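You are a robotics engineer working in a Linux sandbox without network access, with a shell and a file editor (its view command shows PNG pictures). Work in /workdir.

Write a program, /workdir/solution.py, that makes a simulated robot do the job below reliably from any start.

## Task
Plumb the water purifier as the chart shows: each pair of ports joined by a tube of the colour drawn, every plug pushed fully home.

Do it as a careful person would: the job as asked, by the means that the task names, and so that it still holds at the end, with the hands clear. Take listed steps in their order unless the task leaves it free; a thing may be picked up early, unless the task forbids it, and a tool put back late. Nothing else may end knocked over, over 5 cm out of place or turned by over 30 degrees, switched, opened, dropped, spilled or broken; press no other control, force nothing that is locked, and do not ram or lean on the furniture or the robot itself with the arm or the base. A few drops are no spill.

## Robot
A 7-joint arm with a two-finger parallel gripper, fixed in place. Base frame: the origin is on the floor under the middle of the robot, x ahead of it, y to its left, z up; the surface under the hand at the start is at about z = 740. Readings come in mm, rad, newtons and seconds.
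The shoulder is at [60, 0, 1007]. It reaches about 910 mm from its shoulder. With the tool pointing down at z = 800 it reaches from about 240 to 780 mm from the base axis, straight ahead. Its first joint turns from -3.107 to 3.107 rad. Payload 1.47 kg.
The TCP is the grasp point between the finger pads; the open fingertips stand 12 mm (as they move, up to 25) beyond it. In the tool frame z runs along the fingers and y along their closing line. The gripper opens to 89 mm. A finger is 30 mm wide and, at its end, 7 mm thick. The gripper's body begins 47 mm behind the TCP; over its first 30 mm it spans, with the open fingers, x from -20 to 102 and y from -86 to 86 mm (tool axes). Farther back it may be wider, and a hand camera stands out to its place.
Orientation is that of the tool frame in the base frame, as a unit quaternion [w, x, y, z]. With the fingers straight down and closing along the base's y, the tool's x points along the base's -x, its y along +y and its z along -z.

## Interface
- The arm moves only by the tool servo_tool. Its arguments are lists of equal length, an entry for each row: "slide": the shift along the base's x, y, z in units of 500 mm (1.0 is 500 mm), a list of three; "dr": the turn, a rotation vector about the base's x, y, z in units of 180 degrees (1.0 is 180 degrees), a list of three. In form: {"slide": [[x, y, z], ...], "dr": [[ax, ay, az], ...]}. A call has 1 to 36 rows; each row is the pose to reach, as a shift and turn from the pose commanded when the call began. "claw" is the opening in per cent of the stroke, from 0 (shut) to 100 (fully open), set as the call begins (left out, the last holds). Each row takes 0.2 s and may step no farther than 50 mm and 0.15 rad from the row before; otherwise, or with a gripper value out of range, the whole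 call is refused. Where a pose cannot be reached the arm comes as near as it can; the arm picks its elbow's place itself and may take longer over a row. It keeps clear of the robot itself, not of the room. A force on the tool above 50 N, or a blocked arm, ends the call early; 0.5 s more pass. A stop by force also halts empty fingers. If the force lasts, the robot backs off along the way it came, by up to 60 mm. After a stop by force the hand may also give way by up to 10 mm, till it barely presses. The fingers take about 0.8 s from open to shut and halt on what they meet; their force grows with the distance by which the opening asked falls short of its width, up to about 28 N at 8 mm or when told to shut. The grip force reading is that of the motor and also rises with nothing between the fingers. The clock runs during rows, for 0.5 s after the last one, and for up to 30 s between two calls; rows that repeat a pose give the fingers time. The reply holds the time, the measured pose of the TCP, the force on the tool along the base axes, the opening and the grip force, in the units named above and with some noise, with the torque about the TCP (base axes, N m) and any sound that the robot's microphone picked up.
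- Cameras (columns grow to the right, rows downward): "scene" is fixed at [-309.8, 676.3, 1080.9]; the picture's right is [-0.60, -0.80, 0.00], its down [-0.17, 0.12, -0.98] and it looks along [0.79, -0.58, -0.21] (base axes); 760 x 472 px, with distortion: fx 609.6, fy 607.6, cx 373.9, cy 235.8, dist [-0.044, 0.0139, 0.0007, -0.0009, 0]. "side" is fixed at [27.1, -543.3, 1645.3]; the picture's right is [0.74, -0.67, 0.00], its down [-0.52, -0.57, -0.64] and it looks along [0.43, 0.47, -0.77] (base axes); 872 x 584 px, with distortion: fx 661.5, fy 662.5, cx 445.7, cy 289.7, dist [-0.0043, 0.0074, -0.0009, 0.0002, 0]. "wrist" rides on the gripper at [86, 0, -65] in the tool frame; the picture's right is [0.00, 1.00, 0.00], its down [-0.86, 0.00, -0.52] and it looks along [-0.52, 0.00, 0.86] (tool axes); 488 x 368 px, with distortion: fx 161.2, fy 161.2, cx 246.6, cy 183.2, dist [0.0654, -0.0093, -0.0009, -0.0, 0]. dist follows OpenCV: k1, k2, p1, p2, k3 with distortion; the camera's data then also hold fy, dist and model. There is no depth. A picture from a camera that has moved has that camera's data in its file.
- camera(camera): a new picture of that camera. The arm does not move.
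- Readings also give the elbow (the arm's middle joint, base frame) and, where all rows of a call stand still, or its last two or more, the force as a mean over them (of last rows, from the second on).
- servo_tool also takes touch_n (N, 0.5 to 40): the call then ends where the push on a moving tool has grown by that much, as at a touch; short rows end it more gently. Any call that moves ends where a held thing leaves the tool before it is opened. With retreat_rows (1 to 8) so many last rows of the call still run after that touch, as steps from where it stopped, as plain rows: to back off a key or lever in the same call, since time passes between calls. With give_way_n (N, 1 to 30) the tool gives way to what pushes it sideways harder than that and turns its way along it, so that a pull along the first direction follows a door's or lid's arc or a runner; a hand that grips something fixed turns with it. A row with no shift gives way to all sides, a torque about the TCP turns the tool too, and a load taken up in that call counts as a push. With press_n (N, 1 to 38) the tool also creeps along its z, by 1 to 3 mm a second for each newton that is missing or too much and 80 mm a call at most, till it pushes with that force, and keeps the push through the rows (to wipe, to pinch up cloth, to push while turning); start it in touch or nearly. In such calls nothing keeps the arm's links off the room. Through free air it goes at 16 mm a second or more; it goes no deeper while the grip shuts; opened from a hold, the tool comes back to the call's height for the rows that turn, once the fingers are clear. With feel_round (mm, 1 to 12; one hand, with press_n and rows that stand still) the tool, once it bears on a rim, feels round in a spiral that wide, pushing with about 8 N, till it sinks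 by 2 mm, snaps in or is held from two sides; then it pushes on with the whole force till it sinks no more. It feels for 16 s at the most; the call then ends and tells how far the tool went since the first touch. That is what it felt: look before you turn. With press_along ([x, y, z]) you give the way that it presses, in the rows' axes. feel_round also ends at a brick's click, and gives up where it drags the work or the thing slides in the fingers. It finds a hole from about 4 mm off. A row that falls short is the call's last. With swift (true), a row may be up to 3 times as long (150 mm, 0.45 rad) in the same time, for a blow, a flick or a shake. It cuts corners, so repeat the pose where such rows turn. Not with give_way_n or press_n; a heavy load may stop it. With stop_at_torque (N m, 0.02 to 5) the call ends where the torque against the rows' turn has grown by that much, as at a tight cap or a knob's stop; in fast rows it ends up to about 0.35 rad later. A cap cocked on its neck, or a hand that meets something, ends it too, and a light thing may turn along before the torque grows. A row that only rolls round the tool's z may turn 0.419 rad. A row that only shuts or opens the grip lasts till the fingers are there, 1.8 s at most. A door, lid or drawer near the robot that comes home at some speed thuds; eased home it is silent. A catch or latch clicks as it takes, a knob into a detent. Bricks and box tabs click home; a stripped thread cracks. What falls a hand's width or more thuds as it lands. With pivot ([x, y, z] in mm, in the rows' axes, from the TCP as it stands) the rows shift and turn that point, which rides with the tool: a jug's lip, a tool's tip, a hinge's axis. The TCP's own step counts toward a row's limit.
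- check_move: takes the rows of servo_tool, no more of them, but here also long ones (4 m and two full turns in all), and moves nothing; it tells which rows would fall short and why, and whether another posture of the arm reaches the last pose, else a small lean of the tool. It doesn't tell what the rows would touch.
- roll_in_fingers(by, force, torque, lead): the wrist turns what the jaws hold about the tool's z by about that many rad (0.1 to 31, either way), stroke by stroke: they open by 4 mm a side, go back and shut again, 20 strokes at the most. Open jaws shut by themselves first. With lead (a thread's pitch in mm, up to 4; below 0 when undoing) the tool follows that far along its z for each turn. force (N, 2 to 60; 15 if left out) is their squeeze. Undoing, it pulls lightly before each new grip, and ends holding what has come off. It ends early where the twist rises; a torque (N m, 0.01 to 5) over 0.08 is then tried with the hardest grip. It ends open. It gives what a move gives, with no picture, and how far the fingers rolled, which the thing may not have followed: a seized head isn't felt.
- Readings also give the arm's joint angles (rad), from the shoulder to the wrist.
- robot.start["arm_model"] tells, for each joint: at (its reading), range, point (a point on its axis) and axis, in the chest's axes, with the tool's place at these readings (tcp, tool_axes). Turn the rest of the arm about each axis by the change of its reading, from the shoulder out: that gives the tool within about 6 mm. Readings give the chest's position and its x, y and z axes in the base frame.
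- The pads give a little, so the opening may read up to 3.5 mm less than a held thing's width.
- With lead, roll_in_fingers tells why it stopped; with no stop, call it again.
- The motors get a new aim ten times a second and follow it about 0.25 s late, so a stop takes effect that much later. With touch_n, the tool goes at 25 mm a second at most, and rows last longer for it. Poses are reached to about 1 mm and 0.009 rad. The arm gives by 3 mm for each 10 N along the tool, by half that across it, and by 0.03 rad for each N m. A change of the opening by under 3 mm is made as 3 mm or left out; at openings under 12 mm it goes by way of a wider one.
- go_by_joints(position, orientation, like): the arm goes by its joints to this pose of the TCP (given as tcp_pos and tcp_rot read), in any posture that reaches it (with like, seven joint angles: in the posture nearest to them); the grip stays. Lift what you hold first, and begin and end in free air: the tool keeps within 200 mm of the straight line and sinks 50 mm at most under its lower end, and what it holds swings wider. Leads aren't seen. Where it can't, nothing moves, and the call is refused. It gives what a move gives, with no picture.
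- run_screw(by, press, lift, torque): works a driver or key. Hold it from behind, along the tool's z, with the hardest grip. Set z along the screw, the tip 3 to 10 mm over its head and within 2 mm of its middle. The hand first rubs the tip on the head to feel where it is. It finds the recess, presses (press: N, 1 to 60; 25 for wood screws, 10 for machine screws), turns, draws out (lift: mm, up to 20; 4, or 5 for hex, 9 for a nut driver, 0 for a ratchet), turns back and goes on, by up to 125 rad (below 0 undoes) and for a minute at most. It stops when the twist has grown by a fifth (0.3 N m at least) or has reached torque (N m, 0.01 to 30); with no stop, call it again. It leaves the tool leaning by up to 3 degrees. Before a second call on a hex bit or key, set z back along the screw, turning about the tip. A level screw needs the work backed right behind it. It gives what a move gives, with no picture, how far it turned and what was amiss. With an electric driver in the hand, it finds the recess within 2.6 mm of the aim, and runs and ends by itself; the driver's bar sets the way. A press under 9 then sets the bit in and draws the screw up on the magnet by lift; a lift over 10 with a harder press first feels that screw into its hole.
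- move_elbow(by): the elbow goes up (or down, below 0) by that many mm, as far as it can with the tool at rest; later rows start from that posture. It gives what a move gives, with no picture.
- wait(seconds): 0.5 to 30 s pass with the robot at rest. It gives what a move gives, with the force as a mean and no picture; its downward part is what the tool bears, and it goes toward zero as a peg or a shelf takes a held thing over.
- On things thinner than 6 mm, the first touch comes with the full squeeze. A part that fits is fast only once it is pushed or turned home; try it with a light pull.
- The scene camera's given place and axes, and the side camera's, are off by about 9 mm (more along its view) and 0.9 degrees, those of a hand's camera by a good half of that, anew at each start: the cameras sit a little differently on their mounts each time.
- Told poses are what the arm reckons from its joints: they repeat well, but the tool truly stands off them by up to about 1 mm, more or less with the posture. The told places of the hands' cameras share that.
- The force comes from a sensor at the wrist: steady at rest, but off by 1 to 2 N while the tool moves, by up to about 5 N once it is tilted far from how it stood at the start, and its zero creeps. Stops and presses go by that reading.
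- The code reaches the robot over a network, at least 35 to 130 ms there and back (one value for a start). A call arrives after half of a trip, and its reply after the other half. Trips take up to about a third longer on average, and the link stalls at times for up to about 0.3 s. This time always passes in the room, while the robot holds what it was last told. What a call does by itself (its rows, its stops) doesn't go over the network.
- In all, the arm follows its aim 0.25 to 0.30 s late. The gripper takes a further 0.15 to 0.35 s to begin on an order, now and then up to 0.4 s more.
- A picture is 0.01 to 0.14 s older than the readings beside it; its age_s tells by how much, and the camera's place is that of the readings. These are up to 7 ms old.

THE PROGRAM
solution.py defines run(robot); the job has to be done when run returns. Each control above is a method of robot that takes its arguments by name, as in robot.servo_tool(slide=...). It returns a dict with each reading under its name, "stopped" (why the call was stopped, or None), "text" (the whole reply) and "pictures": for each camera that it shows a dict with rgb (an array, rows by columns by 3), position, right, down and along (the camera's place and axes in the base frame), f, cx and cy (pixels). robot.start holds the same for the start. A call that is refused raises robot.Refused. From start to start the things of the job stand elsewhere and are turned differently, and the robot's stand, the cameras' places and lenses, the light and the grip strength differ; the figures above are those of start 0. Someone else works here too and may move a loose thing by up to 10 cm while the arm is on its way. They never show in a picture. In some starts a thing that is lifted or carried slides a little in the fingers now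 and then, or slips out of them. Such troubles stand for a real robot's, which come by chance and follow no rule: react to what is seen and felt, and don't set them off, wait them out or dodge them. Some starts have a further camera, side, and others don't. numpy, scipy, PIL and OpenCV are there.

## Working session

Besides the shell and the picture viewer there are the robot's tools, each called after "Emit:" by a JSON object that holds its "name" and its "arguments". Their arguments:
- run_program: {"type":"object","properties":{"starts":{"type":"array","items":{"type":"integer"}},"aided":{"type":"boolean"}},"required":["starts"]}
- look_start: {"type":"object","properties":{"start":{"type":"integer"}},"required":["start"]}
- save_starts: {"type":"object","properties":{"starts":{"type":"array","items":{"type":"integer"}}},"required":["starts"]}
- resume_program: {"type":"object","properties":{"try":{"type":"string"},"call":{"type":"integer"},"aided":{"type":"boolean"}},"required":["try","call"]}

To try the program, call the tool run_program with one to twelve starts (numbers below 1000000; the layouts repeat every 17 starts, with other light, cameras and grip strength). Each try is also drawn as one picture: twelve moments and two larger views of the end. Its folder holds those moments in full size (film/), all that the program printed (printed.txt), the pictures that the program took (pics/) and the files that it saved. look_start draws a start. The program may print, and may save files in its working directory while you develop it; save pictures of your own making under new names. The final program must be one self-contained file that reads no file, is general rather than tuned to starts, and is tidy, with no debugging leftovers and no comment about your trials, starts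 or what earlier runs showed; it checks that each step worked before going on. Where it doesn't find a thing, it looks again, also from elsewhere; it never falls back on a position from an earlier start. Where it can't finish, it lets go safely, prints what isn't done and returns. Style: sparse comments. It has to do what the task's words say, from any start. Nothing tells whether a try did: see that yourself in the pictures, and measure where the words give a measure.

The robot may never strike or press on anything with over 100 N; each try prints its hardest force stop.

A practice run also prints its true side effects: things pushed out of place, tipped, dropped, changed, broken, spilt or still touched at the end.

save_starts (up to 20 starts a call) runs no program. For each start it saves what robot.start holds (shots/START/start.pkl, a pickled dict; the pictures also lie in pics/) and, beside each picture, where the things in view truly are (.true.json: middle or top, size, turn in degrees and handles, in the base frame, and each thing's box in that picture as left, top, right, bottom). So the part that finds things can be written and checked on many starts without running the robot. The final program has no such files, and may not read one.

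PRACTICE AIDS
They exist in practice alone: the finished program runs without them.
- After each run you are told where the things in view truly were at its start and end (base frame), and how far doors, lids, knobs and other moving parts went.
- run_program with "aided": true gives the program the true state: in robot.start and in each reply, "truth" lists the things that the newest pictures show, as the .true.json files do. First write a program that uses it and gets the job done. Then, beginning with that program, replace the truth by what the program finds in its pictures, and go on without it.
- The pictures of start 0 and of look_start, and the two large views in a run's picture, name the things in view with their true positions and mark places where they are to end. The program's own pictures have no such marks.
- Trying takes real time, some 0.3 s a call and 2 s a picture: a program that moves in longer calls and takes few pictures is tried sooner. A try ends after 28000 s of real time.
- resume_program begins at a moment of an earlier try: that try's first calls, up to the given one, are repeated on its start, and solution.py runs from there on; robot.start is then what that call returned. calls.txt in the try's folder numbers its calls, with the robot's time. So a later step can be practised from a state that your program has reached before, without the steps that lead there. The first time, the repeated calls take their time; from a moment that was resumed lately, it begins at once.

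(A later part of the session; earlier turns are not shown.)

```bash
cd /workdir && cat src/a_core.py src/b_ports.py
```

```text
"""Plumbs the water purifier: eight tubes, each plug seated in its port and pushed home.

A pose is [x, y, z, heading, tilt]: the hand's camera lies toward `heading`, and the fingers
lean that way by `tilt`. Lengths are in mm, angles in rad.
"""
import itertools

import cv2
import numpy as np
from scipy import ndimage
from scipy.optimize import least_squares, minimize
from scipy.spatial.transform import Rotation

UP = np.array([0.0, 0.0, 1.0])
DEG = np.pi / 180
CAMERA = (88.0, 0.0, -68.0)


class Setback(Exception):
    """A step did not work; the caller looks again and retries."""


def unit(v):
    return v / np.linalg.norm(v, axis=-1, keepdims=True)


def wrap(angle):
    return (angle + np.pi) % (2 * np.pi) - np.pi


def level(angle):
    return np.stack([np.cos(angle), np.sin(angle), np.zeros_like(angle)], -1)


def bearing(v):
    return np.arctan2(v[..., 1], v[..., 0])


def span(v):
    return np.hypot(v[..., 0], v[..., 1])


def axes_of(heading, tilt):
    h, c, s = level(heading), np.cos(tilt), np.sin(tilt)
    x, z = h * c + UP * s, h * s - UP * c
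    return np.column_stack([x, np.cross(z, x), z])


def pose_with(in_tool, at, heading, tilt):
    """The pose that brings a point of the tool to `at`, with the heading that the wrist allows."""
    tcp = at - axes_of(heading, tilt) @ np.asarray(in_tool, float)
    return np.r_[tcp, bearing(tcp) + wrap(heading - bearing(tcp)), tilt]


def point_of(pose, in_tool):
    return pose[:3] + np.asarray(in_tool, float) @ axes_of(*pose[3:]).T


def shifted(pose, by):
    return pose + np.r_[by, 0, 0]


def between(a, b, step=45.0, turn=0.125, about=(0, 0, 0)):
    """Poses from a (left out) to b, along which the tool's point `about` goes straight."""
    p, q = point_of(a, about), point_of(b, about)
    swing = np.linalg.norm(b[3:] - a[3:])
    way = np.linalg.norm(q - p) + swing * np.linalg.norm(about)
    count = int(max(1, np.ceil(way / step), np.ceil(swing / turn)))
    poses = []
    for u in np.arange(1, count + 1) / count:
        angles = a[3:] + (b[3:] - a[3:]) * u
        poses.append(np.r_[p + (q - p) * u - axes_of(*angles) @ np.asarray(about, float), angles])
    return poses


class Arm:
    def __init__(self, robot):
        self.robot = robot
        self.reply = robot.start
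        self.pose = np.zeros(5)
        self.pose[3] = bearing(np.array(self.reply["tcp_pos"])) - self.reply["joint angles"][6]
        self.mount = np.zeros(6)
        self.sync()

    @property
    def tcp(self):
        return np.array(self.reply["tcp_pos"], float)

    @property
    def axes(self):
        return Rotation.from_quat(np.roll(self.reply["tcp_rot"], -1)).as_matrix()

    @property
    def force(self):
        return np.array(self.reply["force"], float)

    @property
    def width(self):
        return self.reply["gripper_width"]

    def sync(self):
        """Takes the measured pose as the commanded one."""
        self.commanded = self.axes
        heading = bearing(self.commanded[:, 1]) + np.pi / 2
        heading = self.pose[3] + wrap(heading - self.pose[3])
        z = self.commanded[:, 2]
        self.pose = np.r_[self.tcp, heading, np.arctan2(z @ level(heading), -z[2])]

    def rows(self, poses):
        roll = Rotation.from_matrix(axes_of(*self.pose[3:]).T @ self.commanded).as_rotvec()
        turns = []
        for i, pose in enumerate(poses):
            left = max(0.0, 1 - 0.02 * (i + 1) / (np.linalg.norm(roll) + 1e-9))
            turns.append(axes_of(*pose[3:]) @ Rotation.from_rotvec(roll * left).as_matrix())
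        return turns, dict(
            slide=[((pose[:3] - self.pose[:3]) / 500).tolist() for pose in poses],
            dr=[(Rotation.from_matrix(R @ self.commanded.T).as_rotvec() / np.pi).tolist() for R in turns])

    def follow(self, poses, **options):
        """Runs through the poses; returns why it stopped, or None."""
        poses = list(poses)
        while poses:
            turned = [np.linalg.norm(pose[3:] - self.pose[3:]) > 2.9 for pose in poses[:36]]
            count = turned.index(True) if any(turned) else len(turned)
            part, poses = poses[:count], poses[count:]
            turns, rows = self.rows(part)
            self.reply = self.robot.servo_tool(**rows, **options)
            self.pose, self.commanded = np.array(part[-1], float), turns[-1]
            off = np.linalg.norm(self.tcp - self.pose[:3])
            twist = Rotation.from_matrix(self.axes @ self.commanded.T).magnitude()
            if self.reply["stopped"] or "press_n" in options or off > 2 or twist > 0.02:
                self.sync()
            if self.reply["stopped"]:
                return self.reply["stopped"]
        return None

    def route(self, *poses, **spacing):
        steps = []
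        for a, b in zip((self.pose,) + poses, poses):
            steps += between(a, b, **spacing)
        return steps

    def move(self, *poses, **options):
        return self.follow(self.route(*poses), **options)

    def hurry(self, *poses, **options):
        steps = self.route(*poses, step=80, turn=0.25)
        return self.follow(steps + steps[-1:], swift=True, **options)

    def rest(self, rows, **options):
        return self.follow([self.pose] * rows, **options)

    def repose(self, joints):
        """Takes another posture at the same pose."""
        turn = np.roll(Rotation.from_matrix(axes_of(*self.pose[3:])).as_quat(), 1)
        try:
            self.reply = self.robot.go_by_joints(position=self.pose[:3].tolist(), orientation=turn.tolist(),
                                                 like=joints.tolist())
        except self.robot.Refused:
            self.reply = self.robot.move_elbow(by=150)
        self.sync()

    def look(self):
        picture = self.robot.camera(camera="wrist")["pictures"]["wrist"]
        return View(picture, self.mount, self.tcp, self.axes, self.width)


class View:
    """A picture of the wrist camera; `mount` corrects the camera's told place and axes."""

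    def __init__(self, picture, mount, tcp, axes, opening):
        self.rgb = np.asarray(picture["rgb"], np.float32)
        self.told_place = np.array(picture["position"], float)
        self.told_axes = np.column_stack([picture["right"], picture["down"], picture["along"]])
        self.focal = np.array([picture["f"], picture.get("fy", picture["f"])])
        self.centre = np.array([picture["cx"], picture["cy"]])
        self.dist = np.array(picture.get("dist", np.zeros(5)), float)
        self.set_mount(mount)
        self.clear = self.beside_hand(tcp, axes, opening)

    def set_mount(self, mount):
        self.place = self.told_place + self.told_axes @ mount[:3]
        self.axes = self.told_axes @ Rotation.from_rotvec(mount[3:]).as_matrix()

    def pixels(self, q):
        depth = np.maximum(q[..., 2], 1e-3)
        x, y = q[..., 0] / depth, q[..., 1] / depth
        r = np.minimum(x * x + y * y, 6)
        k1, k2, p1, p2, k3 = self.dist
        gain = 1 + r * (k1 + r * (k2 + r * k3))
        x, y = np.clip(x, -3, 3), np.clip(y, -3, 3)
        return self.centre + self.focal * np.stack([x * gain + 2 * p1 * x * y + p2 * (r + 2 * x * x),
                                                    y * gain + 2 * p2 * x * y + p1 * (r + 2 * y * y)], -1)

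    def project(self, points):
        return self.pixels((points - self.place) @ self.axes)

    def beside_hand(self, tcp, axes, opening):
        """1 where the picture is not taken up by the hand itself."""
        clear = np.ones(self.rgb.shape[:2], np.uint8)
        w, back = opening / 2, 13 * (opening / 89) ** 2
        boxes = [((-20, 32), (-56, 56), (-50, -44))]
        for side in (-1, 1):
            boxes.append(((-17, 17), (side * (w - 1.5), side * (w + 10)), (-24 - back, 28 - back)))
            boxes.append(((-17, 17), (side * (w - 1.5), side * (w + 19)), (-32 - back, 12 - back)))
            boxes.append(((-10, 12), (side * w, side * (w + 54)), (-50, -24 - back)))
        for box in boxes:
            corners = tcp + np.array(list(itertools.product(*box))) @ axes.T
            cv2.fillConvexPoly(clear, cv2.convexHull(self.project(corners).astype(np.int32)), 0)
        return clear.astype(np.float32)

    def sample(self, image, points):
        uv = self.project(points).astype(np.float32)
        flat = uv.reshape(-1, 2)
        padded = np.resize(flat, (-(-len(flat) // 1000), 1000, 2))
        values = cv2.remap(image, padded, None, cv2.INTER_LINEAR, borderMode=cv2.BORDER_CONSTANT)
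        return values.reshape((-1,) + image.shape[2:])[:len(flat)].reshape(uv.shape[:-1] + image.shape[2:])


class Grid:
    """A level raster of the base frame: rows run along x, columns along y."""

    def __init__(self, centre, half_x, half_y, pitch):
        self.origin = np.array([centre[0] - half_x, centre[1] - half_y])
        self.pitch, self.z = pitch, centre[2]
        self.shape = (int(2 * half_x / pitch) + 1, int(2 * half_y / pitch) + 1)
        self.points = self.at(np.moveaxis(np.indices(self.shape), 0, -1))

    def at(self, cells):
        xy = self.origin + np.asarray(cells) * self.pitch
        return np.concatenate([xy, np.full(xy.shape[:-1] + (1,), self.z)], -1)

    def read(self, image, points, outside=0.0):
        cells = (points[..., :2] - self.origin) / self.pitch
        return ndimage.map_coordinates(image, np.moveaxis(cells, -1, 0), order=1, cval=outside)


PORT_ROWS = (("SUPPLY", "PUMP IN", "PUMP OUT", "FAUCET"),
             ("SEDIMENT IN", "CARBON OUT", "MEMBRANE IN", "TASTE OUT"),
             ("SEDIMENT OUT", "CARBON IN", "MEMBRANE OUT", "TASTE IN"),
             ("DRAIN", "RESTRICTOR OUT", "WASTE", "RESTRICTOR IN"))
POST_HEIGHT = 67.0
TABLE_ABOUT = 740.0


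def find_holes(view, centre, half_x, half_y, least=0.22):
    """Port holes at the height of `centre`: dark spots within an evenly light ring."""
    grid = Grid(centre, half_x, half_y, 0.8)
    shade = view.sample(view.rgb, grid.points).min(-1)
    seen = ndimage.minimum_filter(view.sample(view.clear, grid.points), 21) > 0.9
    offsets = np.moveaxis(np.indices((23, 23)) - 11, 0, -1) * grid.pitch
    radius, sector = span(offsets), ((bearing(offsets) + np.pi) / (np.pi / 4)).astype(int) % 8

    def mean_over(mask):
        return cv2.filter2D(shade, -1, (mask / mask.sum()).astype(np.float32))

    ring = np.array([mean_over((radius > 6) & (radius < 8.5) & (sector == k)) for k in range(8)])
    score = (ring.min(0) - mean_over(radius < 3) - 0.5 * np.ptp(ring, axis=0)) / (ring.mean(0) + 20) * seen
    holes = []
    for i, j in np.argwhere((score == ndimage.maximum_filter(score, 25)) & (score > least)):
        patch = Grid(grid.at([i, j]), 8, 8, 0.4)
        tone = view.sample(view.rgb, patch.points).min(-1)
        spot = grid.at([i, j])
        for _ in range(3):
            weight = np.clip(0.85 * ring[:, i, j].mean() - tone, 0, None) * (span(patch.points - spot) < 6)
            spot = np.tensordot(weight, patch.points, 2) / max(weight.sum(), 1e-6)
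        holes.append(np.r_[spot, score[i, j]])
    return np.array(holes).reshape(-1, 4)


def board_holes(holes):
    """The 16 clearest holes that stand in a group, each taken once."""
    kept = np.zeros((0, 4))
    for hole in holes[np.argsort(-holes[:, 3])]:
        if not (span(kept - hole) < 28).any():
            kept = np.vstack([kept, hole])
    return kept[(span(kept[:, None] - kept[None]) < 110).sum(1) > 1][:16]


def name_ports(holes):
    """Names the 16 holes by their place on the board; None if they do not form its pattern."""
    if len(holes) != 16:
        return None
    xy = holes[:, :2] - holes[:, :2].mean(0)
    left = np.linalg.svd(xy)[2][0]
    left *= np.sign(left[1])
    order = np.argsort(-xy @ left)
    if (xy[order[7]] - xy[order[8]]) @ left < 150:
        return None
    ports = {}
    for k, names in enumerate(PORT_ROWS):
        row = order[4 * k:4 * k + 4]
        row = row[np.argsort(xy[row] @ [left[1], -left[0]])]
        gaps = span(np.diff(xy[row], axis=0))
        if gaps.min() < 40 or gaps.max() > 135:
            return None
        ports.update(zip(names, holes[row, :3]))
    return ports


def adjust(views, ports, mount):
    """Fits the camera's mount and the ports' places to the holes seen in all views."""
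    names = list(ports)
    places = np.array([ports[name] for name in names])
    for reach in (25, 4):
        seen = []
        for view in views:
            view.set_mount(mount)
            holes = find_holes(view, places.mean(0), *(np.ptp(places, axis=0)[:2] / 2 + 50), least=0.3)
            if len(holes):
                apart = span(holes[:, None, :3] - places[None])
                near = apart.min(0) < reach
                seen.append((view, np.flatnonzero(near), view.project(holes[apart.argmin(0)[near], :3])))

        def places_of(x):
            return np.c_[x[7:].reshape(-1, 2), np.full(len(names), x[6])]

        def misses(x):
            parts = [x[:6] / [25, 25, 35, 0.05, 0.05, 0.05]]
            for view, which, pixels in seen:
                view.set_mount(x[:6])
                parts.append((view.project(places_of(x)[which]) - pixels).ravel())
            return np.concatenate(parts)

        scale = np.r_[1, 1, 1, 0.005, 0.005, 0.005, np.ones(1 + 2 * len(names))]
        fit = least_squares(misses, np.r_[mount, places[0, 2], places[:, :2].ravel()],
                            loss="soft_l1", f_scale=0.3, x_scale=scale)
        mount, places = fit.x[:6], places_of(fit.x)
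    for view in views:
        view.set_mount(mount)
    sightings = np.bincount(np.concatenate([which for _, which, _ in seen]), minlength=len(names))
    if sightings.min() < 2 or np.median(np.abs(fit.fun)) > 0.6:
        raise Setback("the ports were not seen clearly")
    return dict(zip(names, places)), mount


def survey(arm):
    """Finds the ports and calibrates the wrist camera on them."""
    spots = [np.array([x, y, TABLE_ABOUT + POST_HEIGHT]) for x, y in ((490, 30), (490, 220), (490, -180), (600, 30))]
    holes, views = np.zeros((0, 4)), []
    for attempt in range(8):
        spot = spots[attempt % 4]
        if len(holes) > 5:
            spot = holes[:, :3].mean(0) + 45 * level(2.4 * attempt)
        arm.hurry(pose_with(CAMERA, spot + UP * 310, 0.0, 24 * DEG), claw=0)
        views.append(arm.look())
        holes = board_holes(np.vstack([holes, find_holes(views[-1], spot, 330, 480, least=0.28)]))
        ports = name_ports(holes)
        if ports:
            break
    else:
        raise Setback("the purifier's ports were not found")
    for side, names in ((1, PORT_ROWS[0] + PORT_ROWS[1]), (-1, PORT_ROWS[2] + PORT_ROWS[3])):
        middle = np.mean([ports[name] for name in names], 0)
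        for beside, above, heading, tilt in ((-70, 185, 80, 38), (0, 200, 0, 10), (-50, 125, -80, -20), (150, 225, -90, 12)):
            arm.hurry(pose_with(CAMERA, middle + [0, side * beside, above], side * heading * DEG, tilt * DEG))
            views.append(arm.look())
    ports, arm.mount = adjust(views, ports, arm.mount)
    return ports, views
```

```bash
cd /workdir && cat src/c_tubes.py src/d_room.py
```

```text
COLOURS = ("red", "white", "blue", "black")
STEM, SLEEVE, TUBE = 15.0, 26.0, 208.0
SLEEVE_RADIUS, TUBE_RADIUS = 7.0, 3.2


def ramp(value, low, high):
    return np.clip((value - low) / (high - low), 0, 1)


class Palette:
    """Tells the tubes' colours from the table's, whatever the exposure and the light."""

    def __init__(self, views, ports):
        places = np.array(list(ports.values()))
        rings = (places[:, None] + 7.2 * level(np.arange(12) * 30 * DEG)).reshape(-1, 3)
        around = Grid(places.mean(0) - UP * POST_HEIGHT, 110, 360, 10).points
        around = around[np.abs(around[..., 1] - places[:, 1].mean()) > 250]
        whites, tables = [], []
        for view in views:
            ring, table = (view.sample(view.rgb, p)[view.sample(view.clear, p) > 0.9] for p in (rings, around))
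            if len(ring) > 40 and len(table) > 100:
                white = np.median(ring, 0)
                whites.append(white / white[1])
                tables.append(np.median(table, 0) / white)
        self.white, self.table = np.median(whites, 0), np.median(tables, 0)

    def maps(self, view, blur):
        """How much each pixel is like each tube colour, a plug's grey stem and the bare table."""
        def bareness(rgb):
            tint = np.log((rgb + 0.02) / (self.table + 0.02))
            return ramp(np.hypot(tint[..., 0] - tint[..., 1], tint[..., 2] - tint[..., 1]), 0.17, 0.07)

        rgb = cv2.GaussianBlur(view.rgb, (0, 0), 0.5) / (200 * self.white).astype(np.float32)
        bare = (bareness(rgb) > 0.3) & (view.clear > 0)
        if bare.sum() > 2000:
            rgb = rgb * (self.table / np.median(rgb[bare], 0))
        table = bareness(rgb) * view.clear
        light = rgb[..., 1] / self.table[1]
        weight = table * np.minimum(light, 1) ** 4
        light = (cv2.blur(weight * light, (27, 27)) + 0.01) / (cv2.blur(weight, (27, 27)) + 0.01)
        r, g, b = np.moveaxis(rgb / light[..., None], -1, 0)
        red_of_table, _, blue_of_table = self.table / self.table[1]
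        red = ramp((r - red_of_table * g) / (r + 0.1), 0.1, 0.5)
        blue = ramp((b - r) / (b + 0.1), 0.06, 0.5)
        grey = ramp((b + 0.01) / (g + 0.01), blue_of_table + 0.06, 0.97) * ramp(red + blue, 0.5, 0.1)
        white = grey * ramp(g, 0.4, 0.75)
        black = ramp(np.maximum(r, b), 0.68, 0.36) * (0.7 + 0.3 * grey) * ramp(red + blue, 0.8, 0.3)
        stem = grey * ramp(g, 0.25, 0.42)
        return [cv2.GaussianBlur((m * view.clear).astype(np.float32), (0, 0), blur)
                for m in (red, white, blue, black, stem, table)]


STEM_MAP, TABLE_MAP = 4, 5
# Stations along a plug, from the sleeve's middle toward the tip: place, offset, map, weight.
PLUG_PATTERN = np.array(
    [(u, v, 0, 1 / 25) for u in (-11, -6, 0, 6, 11) for v in (-5.5, -3, 0, 3, 5.5)]
    + [(u, v, 0, -0.5 / 10) for u in (-10, -5, 0, 5, 10) for v in (-9.5, 9.5)]
    + [(u, v, 0, -0.5 / 12) for u in (-19, -15.5, 15.5) for v in (-6.5, 6.5)] * 2
    + [(u, v, 0, 0.25 / 6) for u in (-17, -23, -29) for v in (-1.2, 1.2)]
    + [(u, v, 0, -0.25 / 6) for u in (-24, -29, -34) for v in (-6.5, 6.5)]
    + [(u, v, 1, 0.35 / 8) for u in (16, 19, 22, 25.5) for v in (-1.5, 1.5)]
    + [(u, v, 1, -0.2 / 6) for u in (18, 22, 26) for v in (-6, 6)]
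    + [(u, v, 1, -0.15 / 4) for u in (31, 35) for v in (-1.5, 1.5)])


def across(view, points, tangents):
    return unit(np.cross(tangents, points - view.place) + 1e-9)


def plug_match(view, colour, centres, stems):
    """How well plugs with these sleeve middles and stem directions match the view; 1.6 at best."""
    u, v, kind, weight = PLUG_PATTERN.T
    slant = np.abs((unit(centres - view.place) * stems).sum(-1, keepdims=True))
    rim = np.interp(u, (-13, 13, 28), (-1, 1, 0.45)) * np.sqrt(np.maximum(SLEEVE_RADIUS ** 2 - v * v, 0))
    along = u + rim * np.minimum(slant / np.sqrt(1.001 - slant ** 2), 1.5)
    points = (centres[..., None, :] + along[..., None] * stems[..., None, :]
              + v[:, None] * across(view, centres, stems)[..., None, :])
    values = view.sample(np.dstack([view.maps[colour], view.maps[STEM_MAP]]), points)
    return np.where(kind > 0, values[..., 1], values[..., 0]) @ weight


def tube_match(view, colour, points):
    """How much of a ridge of the colour the view shows at each point of these curves."""
    side = across(view, points, np.gradient(points, axis=-2))
    left, middle, right = (view.sample(view.maps[colour], points + v * side) for v in (-7, 0, 7))
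    return middle - 0.3 * (left + right) - 0.4 * np.minimum(left, right)


def best_of(score, guess, spread, rounds=7, count=160):
    """Cross-entropy search: narrows a cloud of guesses onto the best score."""
    random = np.random.default_rng(0)
    best, cloud = np.array(guess, float), guess + spread * random.normal(size=(count, len(guess)))
    for _ in range(rounds):
        cloud[0] = best
        values = score(cloud)
        elite = cloud[np.argsort(-values)[:count // 8]]
        best, top = elite[0], values.max()
        mix = random.normal(size=(count, len(elite))) / np.sqrt(len(elite))
        cloud = (best + elite.mean(0)) / 2 + 1.15 * mix @ (elite - elite.mean(0))
        cloud += 0.02 * spread * random.normal(size=cloud.shape)
    return best, top


def plug_candidates(view, grid, colour, least=0.6):
    """Places and headings at which a plug may lie on the grid's level."""
    maps = view.sample(np.dstack([view.maps[colour], view.maps[STEM_MAP]]), grid.points)
    reach = int(40 / grid.pitch) + 1
    u, v, kind, weight = PLUG_PATTERN.T
    cells = np.argwhere(cv2.blur(maps[..., 0], (5, 5)) > 0.4)
    padded = np.pad(maps, ((reach, reach), (reach, reach), (0, 0)))
    score, heading = np.zeros(grid.shape), np.zeros(grid.shape)
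    for angle in np.arange(36) * 10 * DEG:
        steps = (u[:, None] * level(angle) + v[:, None] * level(angle + np.pi / 2)) / grid.pitch
        i, j = (np.rint(steps[:, k]).astype(int) + cells[:, k:k + 1] + reach for k in (0, 1))
        value = padded[i, j, kind.astype(int)] @ weight
        better = value > score[tuple(cells.T)]
        score[tuple(cells[better].T)], heading[tuple(cells[better].T)] = value[better], angle
    peaks = np.argwhere((score == ndimage.maximum_filter(score, 7)) & (score > least))
    peaks = peaks[np.argsort(-score[tuple(peaks.T)])[:10]]
    return [(grid.at(cell), heading[tuple(cell)]) for cell in peaks]


def bent(centre, headings, pitches):
    """Tubes that leave a plug at `centre`; the angles give the way of each of 21 pieces and the far plug."""
    ways = level(headings) * np.cos(pitches)[..., None] + UP * np.sin(pitches)[..., None]
    lengths = np.r_[SLEEVE / 2, np.full(20, TUBE / 20), SLEEVE / 2]
    points = centre[..., None, :] + np.cumsum(ways * lengths[:, None], -2)
    return points[..., :-1, :], points[..., -1, :], ways


def bends(knots):
    """Spreads angles given at evenly spaced knots over the pieces of a tube."""
    at = np.r_[0, (np.arange(20) + 0.5) / 20, 1] * (knots.shape[-1] - 1)
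    return knots @ np.maximum(0, 1 - np.abs(at - np.arange(knots.shape[-1])[:, None]))


class Tube:
    def __init__(self, colour, curve, plugs, stems, clarity, score):
        self.colour, self.curve, self.plugs, self.stems = colour, curve, plugs, stems
        self.clarity, self.score, self.covered = clarity, score, 0.0
        knots = np.vstack([plugs[0] + 28 * stems[0], curve, plugs[1] + 28 * stems[1]])
        length = np.r_[0, np.cumsum(span(np.diff(knots, axis=0)))]
        self.line = np.stack([np.interp(np.linspace(0, length[-1], 146), length, k) for k in knots.T], -1)


def trace(view, colour, centre, heading):
    """Follows a lying tube from a plug to its other end."""
    def shape(x):
        headings = bends(heading + np.pi + np.cumsum(x[:, 2:], 1))
        near = centre + np.c_[x[:, :2], np.zeros(len(x))]
        curve, far, ways = bent(near, headings, 0 * headings)
        return curve - 2 * UP, np.stack([near, far], 1), np.stack([-ways[:, 0], ways[:, -1]], 1)

    def score(x):
        curve, plugs, stems = shape(x)
        stiffness = 0.05 * (np.diff(x[:, 3:]) ** 2).sum(1) + 0.03 * (x[:, 3:] ** 2).sum(1)
        return 2 * tube_match(view, colour, curve).mean(1) + plug_match(view, colour, plugs, stems).sum(1) / 2 - stiffness

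    x, value = best_of(score, np.zeros(7), np.array([1, 1, 0.12, 0.2, 0.2, 0.2, 0.2]), rounds=9, count=320)
    curve, plugs, stems = (part[0] for part in shape(x[None]))
    return Tube(colour, curve, plugs, stems, plug_match(view, colour, plugs, stems), value)


def lying_tubes(view, grid, colours):
    """The tubes that lie on the table, the clearest first."""
    found = [trace(view, colour, *place) for colour in colours for place in plug_candidates(view, grid, colour)]
    tubes = []
    for tube in sorted(found, key=lambda t: -t.score):
        own = view.sample(view.clear, tube.curve) > 0.9
        for other in tubes:
            own &= span(tube.curve[:, None] - other.line[None]).min(1) > 6
        shown = view.sample(view.clear, tube.plugs + 10 * tube.stems) > 0.9
        side = across(view, tube.curve, np.gradient(tube.curve, axis=0))
        on_table = np.max([view.sample(view.maps[TABLE_MAP], tube.curve + v * side) for v in (-14, 14)], 0)
        shares_plug = any(span(tube.plugs[:, None] - other.plugs[None]).min() < 9 for other in tubes)
        if (own.sum() >= 8 and not shares_plug and shown.any() and tube.clarity[shown].min() > 0.45
                and tube.clarity.max() > 0.8 and on_table[own].mean() > 0.5
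                and np.percentile(tube_match(view, tube.colour, tube.curve)[own], 25) > 0.2):
            tubes.append(tube)
    for tube, other in itertools.permutations(tubes, 2):
        apart = span(tube.line[:, None] - other.line[None]).min(1)
        if apart.min() < 3:
            mine, theirs = (view.sample(view.maps[t.colour], tube.line[apart < 3]).mean() for t in (tube, other))
            tube.covered += 0.4 if tube.colour == other.colour else float(theirs + 0.15 * (tube.colour != 3) > mine)
    return tubes


def lying_plug(view, colour, centre, stem):
    """Refines a lying plug's place from close by."""
    def shape(x):
        return centre + np.c_[x[:, :2], np.zeros(len(x))], level(bearing(stem) + x[:, 2])

    def score(x):
        centres, stems = shape(x)
        return plug_match(view, colour, centres, stems) - 0.001 * (x[:, :2] ** 2).sum(1) - x[:, 2] ** 2

    x, clarity = best_of(score, np.zeros(3), np.array([3, 3, 0.1]))
    return *(part[0] for part in shape(x[None])), clarity


def swung(points, about, angles):
    """Turns each row of points about the upright through `about`."""
    shape = (-1,) + (1,) * (points.ndim - 2)
    turn = np.exp(1j * angles).reshape(shape) * ((points - about)[..., 0] + 1j * (points - about)[..., 1])
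    return np.stack([about[0] + turn.real, about[1] + turn.imag, points[..., 2]], -1)


def standing_tube(view, colour, port):
    """The free plug of a tube that rises from a port and droops to an unknown side."""
    droop = 90 * DEG - 110 * DEG * (1 - np.linspace(1, 0, 6) ** 1.8)

    def shape(x):
        headings = x[:, :1] + bends(np.c_[np.zeros(len(x)), x[:, 1:3]])
        pitches = bends(droop[None]) + bends(np.c_[np.zeros(len(x)), x[:, 3:]])
        curve, far, ways = bent(np.tile(port + UP * SLEEVE / 2, (len(x), 1)), headings, pitches)
        return curve, far, ways[:, -1]

    def score(x):
        curve, far, stem = shape(x)
        prior = (x[:, 1:] ** 2) @ [0.5, 0.3, 1, 1, 0.5] + (x[:, 5] - x[:, 4]) ** 2
        return 2 * tube_match(view, colour, curve[:, 3:]).mean(1) + plug_match(view, colour, far, stem) - prior

    sides = np.arange(0, 360, 1.5) * DEG
    scan = np.max([score(np.c_[sides, np.tile([0, 0, sag, sag, sag], (len(sides), 1))])
                   for sag in (-0.15, 0, 0.15)], 0)
    peaks = np.flatnonzero(scan == ndimage.maximum_filter1d(scan, 15, mode="wrap"))
    spread = np.array([0.08, 0.15, 0.25, 0.12, 0.12, 0.15])
    x, value = max((best_of(score, np.r_[sides[k], np.zeros(5)], spread, rounds=10, count=320)
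                    for k in peaks[np.argsort(-scan[peaks])[:4]]), key=lambda fit: fit[1])
    curve, far, stem = (part[0] for part in shape(x[None]))
    return far, stem, value


def hanging_plug(views, colour, port, centre, stem):
    """Triangulates a free plug, which may swing round the port between views; gives it as last seen."""
    def shape(x):
        pitch = np.arcsin(stem[2]) + x[:, 4:5]
        stems = level(bearing(stem) + x[:, 3]) * np.cos(pitch) + UP * np.sin(pitch)
        return centre + x[:, :3] @ [level(bearing(stem)), level(bearing(stem) + np.pi / 2), UP], stems

    def score(x):
        centres, stems = shape(x)
        total = -(x[:, :5] ** 2) @ [1e-4, 2e-5, 1e-4, 0.5, 1]
        for k, view in enumerate(views):
            drift = x[:, 5 + k] if k < len(views) - 1 else np.zeros(len(x))
            at, way = swung(centres, port, drift), swung(stems, np.zeros(3), drift)
            neck = at[:, None] - np.arange(20, 50, 7)[:, None] * way[:, None]
            total += plug_match(view, colour, at, way) + 0.4 * tube_match(view, colour, neck).mean(1) - 2 * drift ** 2
        return total / len(views)

    spread = np.r_[7, 9, 7, 0.08, 0.08, np.full(len(views) - 1, 0.04)]
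    x, _ = best_of(score, 0 * spread, spread, rounds=8, count=600)
    x, clarity = best_of(score, x, spread / 4, rounds=8, count=300)
    return *(part[0] for part in shape(x[None])), clarity


def hand_points(opening):
    """Points all over the hand and the wrist, in the tool's frame."""
    def fill(*ranges):
        return list(itertools.product(*(np.linspace(*r) for r in ranges)))

    w, back = opening / 2, 13 * (opening / 89) ** 2
    half = (fill((-15, 15, 6), (w, w + 7, 3), (12 - back, 25 - back, 3))
            + fill((-15, 15, 3), (w, w + 14, 2), (-23 - back, 10 - back, 4))
            + [(x, w + 20 + 28 * u, -25 - 20 * u) for x in (-10, 10) for u in np.linspace(0, 1, 5)])
    body = (fill((-20, 32, 4), (-53, 53, 7), (-47, -70, 2)) + fill((-60, 34, 5), (-45, 45, 5), (-85, -157, 4))
            + [(x, y, z) for y in (-15, 15) for x, z in ((98, -71), (110, -92), (89, -104), (77, -85), (55, -95))]
            + [(50 * np.cos(a), 50 * np.sin(a), z) for a in np.arange(10) * 36 * DEG for z in (-185, -220, -255, -290)])
    return np.vstack([half, np.array(half) * [1, -1, 1], body])


class Room:
    """What stands on the table, as upright prisms: the distance to each one's outline, and its top."""

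    def __init__(self, ports):
        self.ports = ports
        places = np.array(list(ports.values()))
        self.centre = places.mean(0)
        self.table = self.centre[2] - POST_HEIGHT
        self.grid = Grid(np.r_[550, self.centre[1], self.table], 450, 800, 2.0)
        self.bare = np.zeros(self.grid.shape, bool)
        ahead = unit(ports["TASTE OUT"] + ports["TASTE IN"] - ports["SEDIMENT IN"] - ports["SEDIMENT OUT"])
        self.ahead, self.left = ahead, np.cross(UP, ahead)
        x, y = (self.grid.points - self.centre) @ ahead, (self.grid.points - self.centre) @ self.left
        at = dict(zip(ports, (places - self.centre) @ np.array([ahead, self.left]).T))

        def around(names, near, far, wide):
            (x0, y0), (x1, y1) = np.min([at[n] for n in names], 0), np.max([at[n] for n in names], 0)
            return (x > x0 - near) & (x < x1 + far) & (y > y0 - wide) & (y < y1 + wide)

        self.plate = around(ports, 34, 30, 31)
        parts = around(PORT_ROWS[1] + PORT_ROWS[2], 28, 32, 0) | around(("PUMP IN", "PUMP OUT"), -12, -12, 25)
        parts |= around(("RESTRICTOR OUT", "RESTRICTOR IN"), 0, 0, 10)
        for name in ports:
            parts |= around([name], 25, -8, 17) | (span(self.grid.points - ports[name]) < 11)
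        self.board = [self.prism(self.plate, 9), self.prism(parts, POST_HEIGHT - 1)]
        self.behind = x > max(p[0] for p in at.values()) + 45
        self.chart, self.arches, self.margin = [], [], None

    def prism(self, outline, height):
        distance = cv2.distanceTransform((~outline).astype(np.uint8), cv2.DIST_L2, 5)
        return distance * self.grid.pitch, self.table + height

    def strokes(self, lines, radius):
        image = np.zeros(self.grid.shape, np.uint8)
        cells = [np.rint((line[:, :2] - self.grid.origin) / self.grid.pitch)[:, ::-1].astype(np.int32) for line in lines]
        distance, _ = self.prism(cv2.polylines(image, cells, False, 1) > 0, 0)
        return np.maximum(distance - radius, 0)

    def take_in(self, view):
        """Notes the bare table in a view. What hides the table behind the purifier is the leaning chart."""
        self.bare |= view.sample(view.maps[TABLE_MAP], self.grid.points) > 0.5
        disc = cv2.getStructuringElement(cv2.MORPH_ELLIPSE, (25, 25))
        table = cv2.morphologyEx(cv2.medianBlur(self.bare.astype(np.uint8), 5), cv2.MORPH_CLOSE, disc) > 0
        self.margin, _ = self.prism(~table | self.plate, 0)
        chart = self.behind & ~table
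        depth = ndimage.maximum_filter1d(np.cumsum(chart, 0) * self.grid.pitch, 41, axis=1)
        self.chart = [self.prism(chart & (depth > 0.6 * (top - 55)), top) for top in (50, 100, 155, 210, 265)]

    def add_arch(self, first, second):
        self.arches.append((self.strokes([np.array([first, second])], 8), self.centre[2] + 108))

    def clutter(self, tubes):
        if not tubes:
            return []
        sleeves = [np.array([p - 6 * s, p + 6 * s]) for tube in tubes for p, s in zip(tube.plugs, tube.stems)]
        return [(self.strokes([tube.line for tube in tubes], TUBE_RADIUS), self.table + 10),
                (self.strokes(sleeves, SLEEVE_RADIUS), self.table + 15)]

    def cells(self, points):
        cells = np.rint((points[..., :2] - self.grid.origin) / self.grid.pitch).astype(int)
        return tuple(np.moveaxis(np.clip(cells, 0, np.array(self.grid.shape) - 1), -1, 0))

    def gap_of(self, points, prisms):
        cells, z = self.cells(points), points[..., 2]
        return min((np.hypot(distance[cells], np.maximum(z - top, 0)).min() for distance, top in prisms), default=999.0)

    def gap(self, poses, hand, prisms=None):
        """The least distance between the hand at these poses and the prisms; by default the fixed things."""
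        points = np.array([point_of(pose, hand) for pose in poses])
        return self.gap_of(points, self.board + self.chart if prisms is None else prisms)


class Posture:
    """Foresees the joints: along a path the servo takes the least joint motion."""

    def __init__(self, start):
        model, chest = start["arm_model"], np.array(start["chest axes"], float)
        self.zero, self.limits = np.array(model["at"]), np.array(model["range"])
        self.points = np.array(model["point"]) @ chest + start["chest position"]
        self.axes = unit(np.array(model["axis"]) @ chest)
        self.tcp = np.array(model["tcp"]) @ chest + start["chest position"]
        self.tool = (np.array(model["tool_axes"]) @ chest).T
        self.skews = np.cross(np.eye(3), self.axes[:, None])

    def chain(self, joints):
        angles = (joints - self.zero)[:, None, None]
        turns = np.eye(3) + np.sin(angles) * self.skews + (1 - np.cos(angles)) * self.skews @ self.skews
        R, t, points, axes = np.eye(3), np.zeros(3), np.empty((7, 3)), np.empty((7, 3))
        for i in range(7):
            points[i], axes[i] = R @ self.points[i] + t, R @ self.axes[i]
            R = R @ turns[i]
            t = points[i] - R @ self.points[i]
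        return R @ self.tcp + t, R @ self.tool, points, axes

    def solve(self, joints, pose, rounds, upright=False):
        wanted = axes_of(*pose[3:])
        for _ in range(rounds):
            tcp, R, points, axes = self.chain(joints)
            E = wanted @ R.T
            error = np.r_[(pose[:3] - tcp) / 300, (E[2, 1] - E[1, 2]) / 2, (E[0, 2] - E[2, 0]) / 2, (E[1, 0] - E[0, 1]) / 2]
            J = np.vstack([np.cross(axes, tcp - points).T / 300, axes.T])
            J[:, 2] *= not upright
            step = J.T @ np.linalg.solve(J @ J.T + 1e-4 * np.eye(6), error)
            joints = joints + step * min(1, 0.5 / (np.abs(step).max() + 1e-9))
        return joints, np.linalg.norm(error), points

    def upright(self, pose):
        """The joints for a pose with the elbow on top, or None."""
        guess = np.array([bearing(pose), 0, 0, 1.9, 0, 1.2, bearing(pose) - pose[3]])
        joints, error, _ = self.solve(guess, pose, 14, upright=True)
        return joints if error < 0.003 and self.slack(joints) > 0 else None

    def slack(self, joints):
        reach = np.linalg.norm(np.diff(self.chain(joints)[2][[1, 5]], axis=0))
        return min(np.min(joints - self.limits[:, 0]) - 0.08, np.min(self.limits[:, 1] - joints) - 0.08,
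                   2.9 - joints[3], (638 - reach) / 100)

    def along(self, joints, poses, room):
        """The least room that the joints have along a path; below 0 it cannot be followed."""
        least = 1.0
        for pose in poses:
            before = joints
            joints, error, points = self.solve(joints, pose, 3)
            forearm = points[5] + np.linspace(0, 1, 4)[:, None] * (points[3] - points[5])
            least = min(least, self.slack(joints), 0.6 - np.abs(joints - before).max(), 1 - error / 0.01,
                        (room.gap_of(forearm, room.board + room.chart) - 65) / 30, (forearm[:, 2].min() - room.table - 70) / 30)
            if least < 0:
                break
        return least
```

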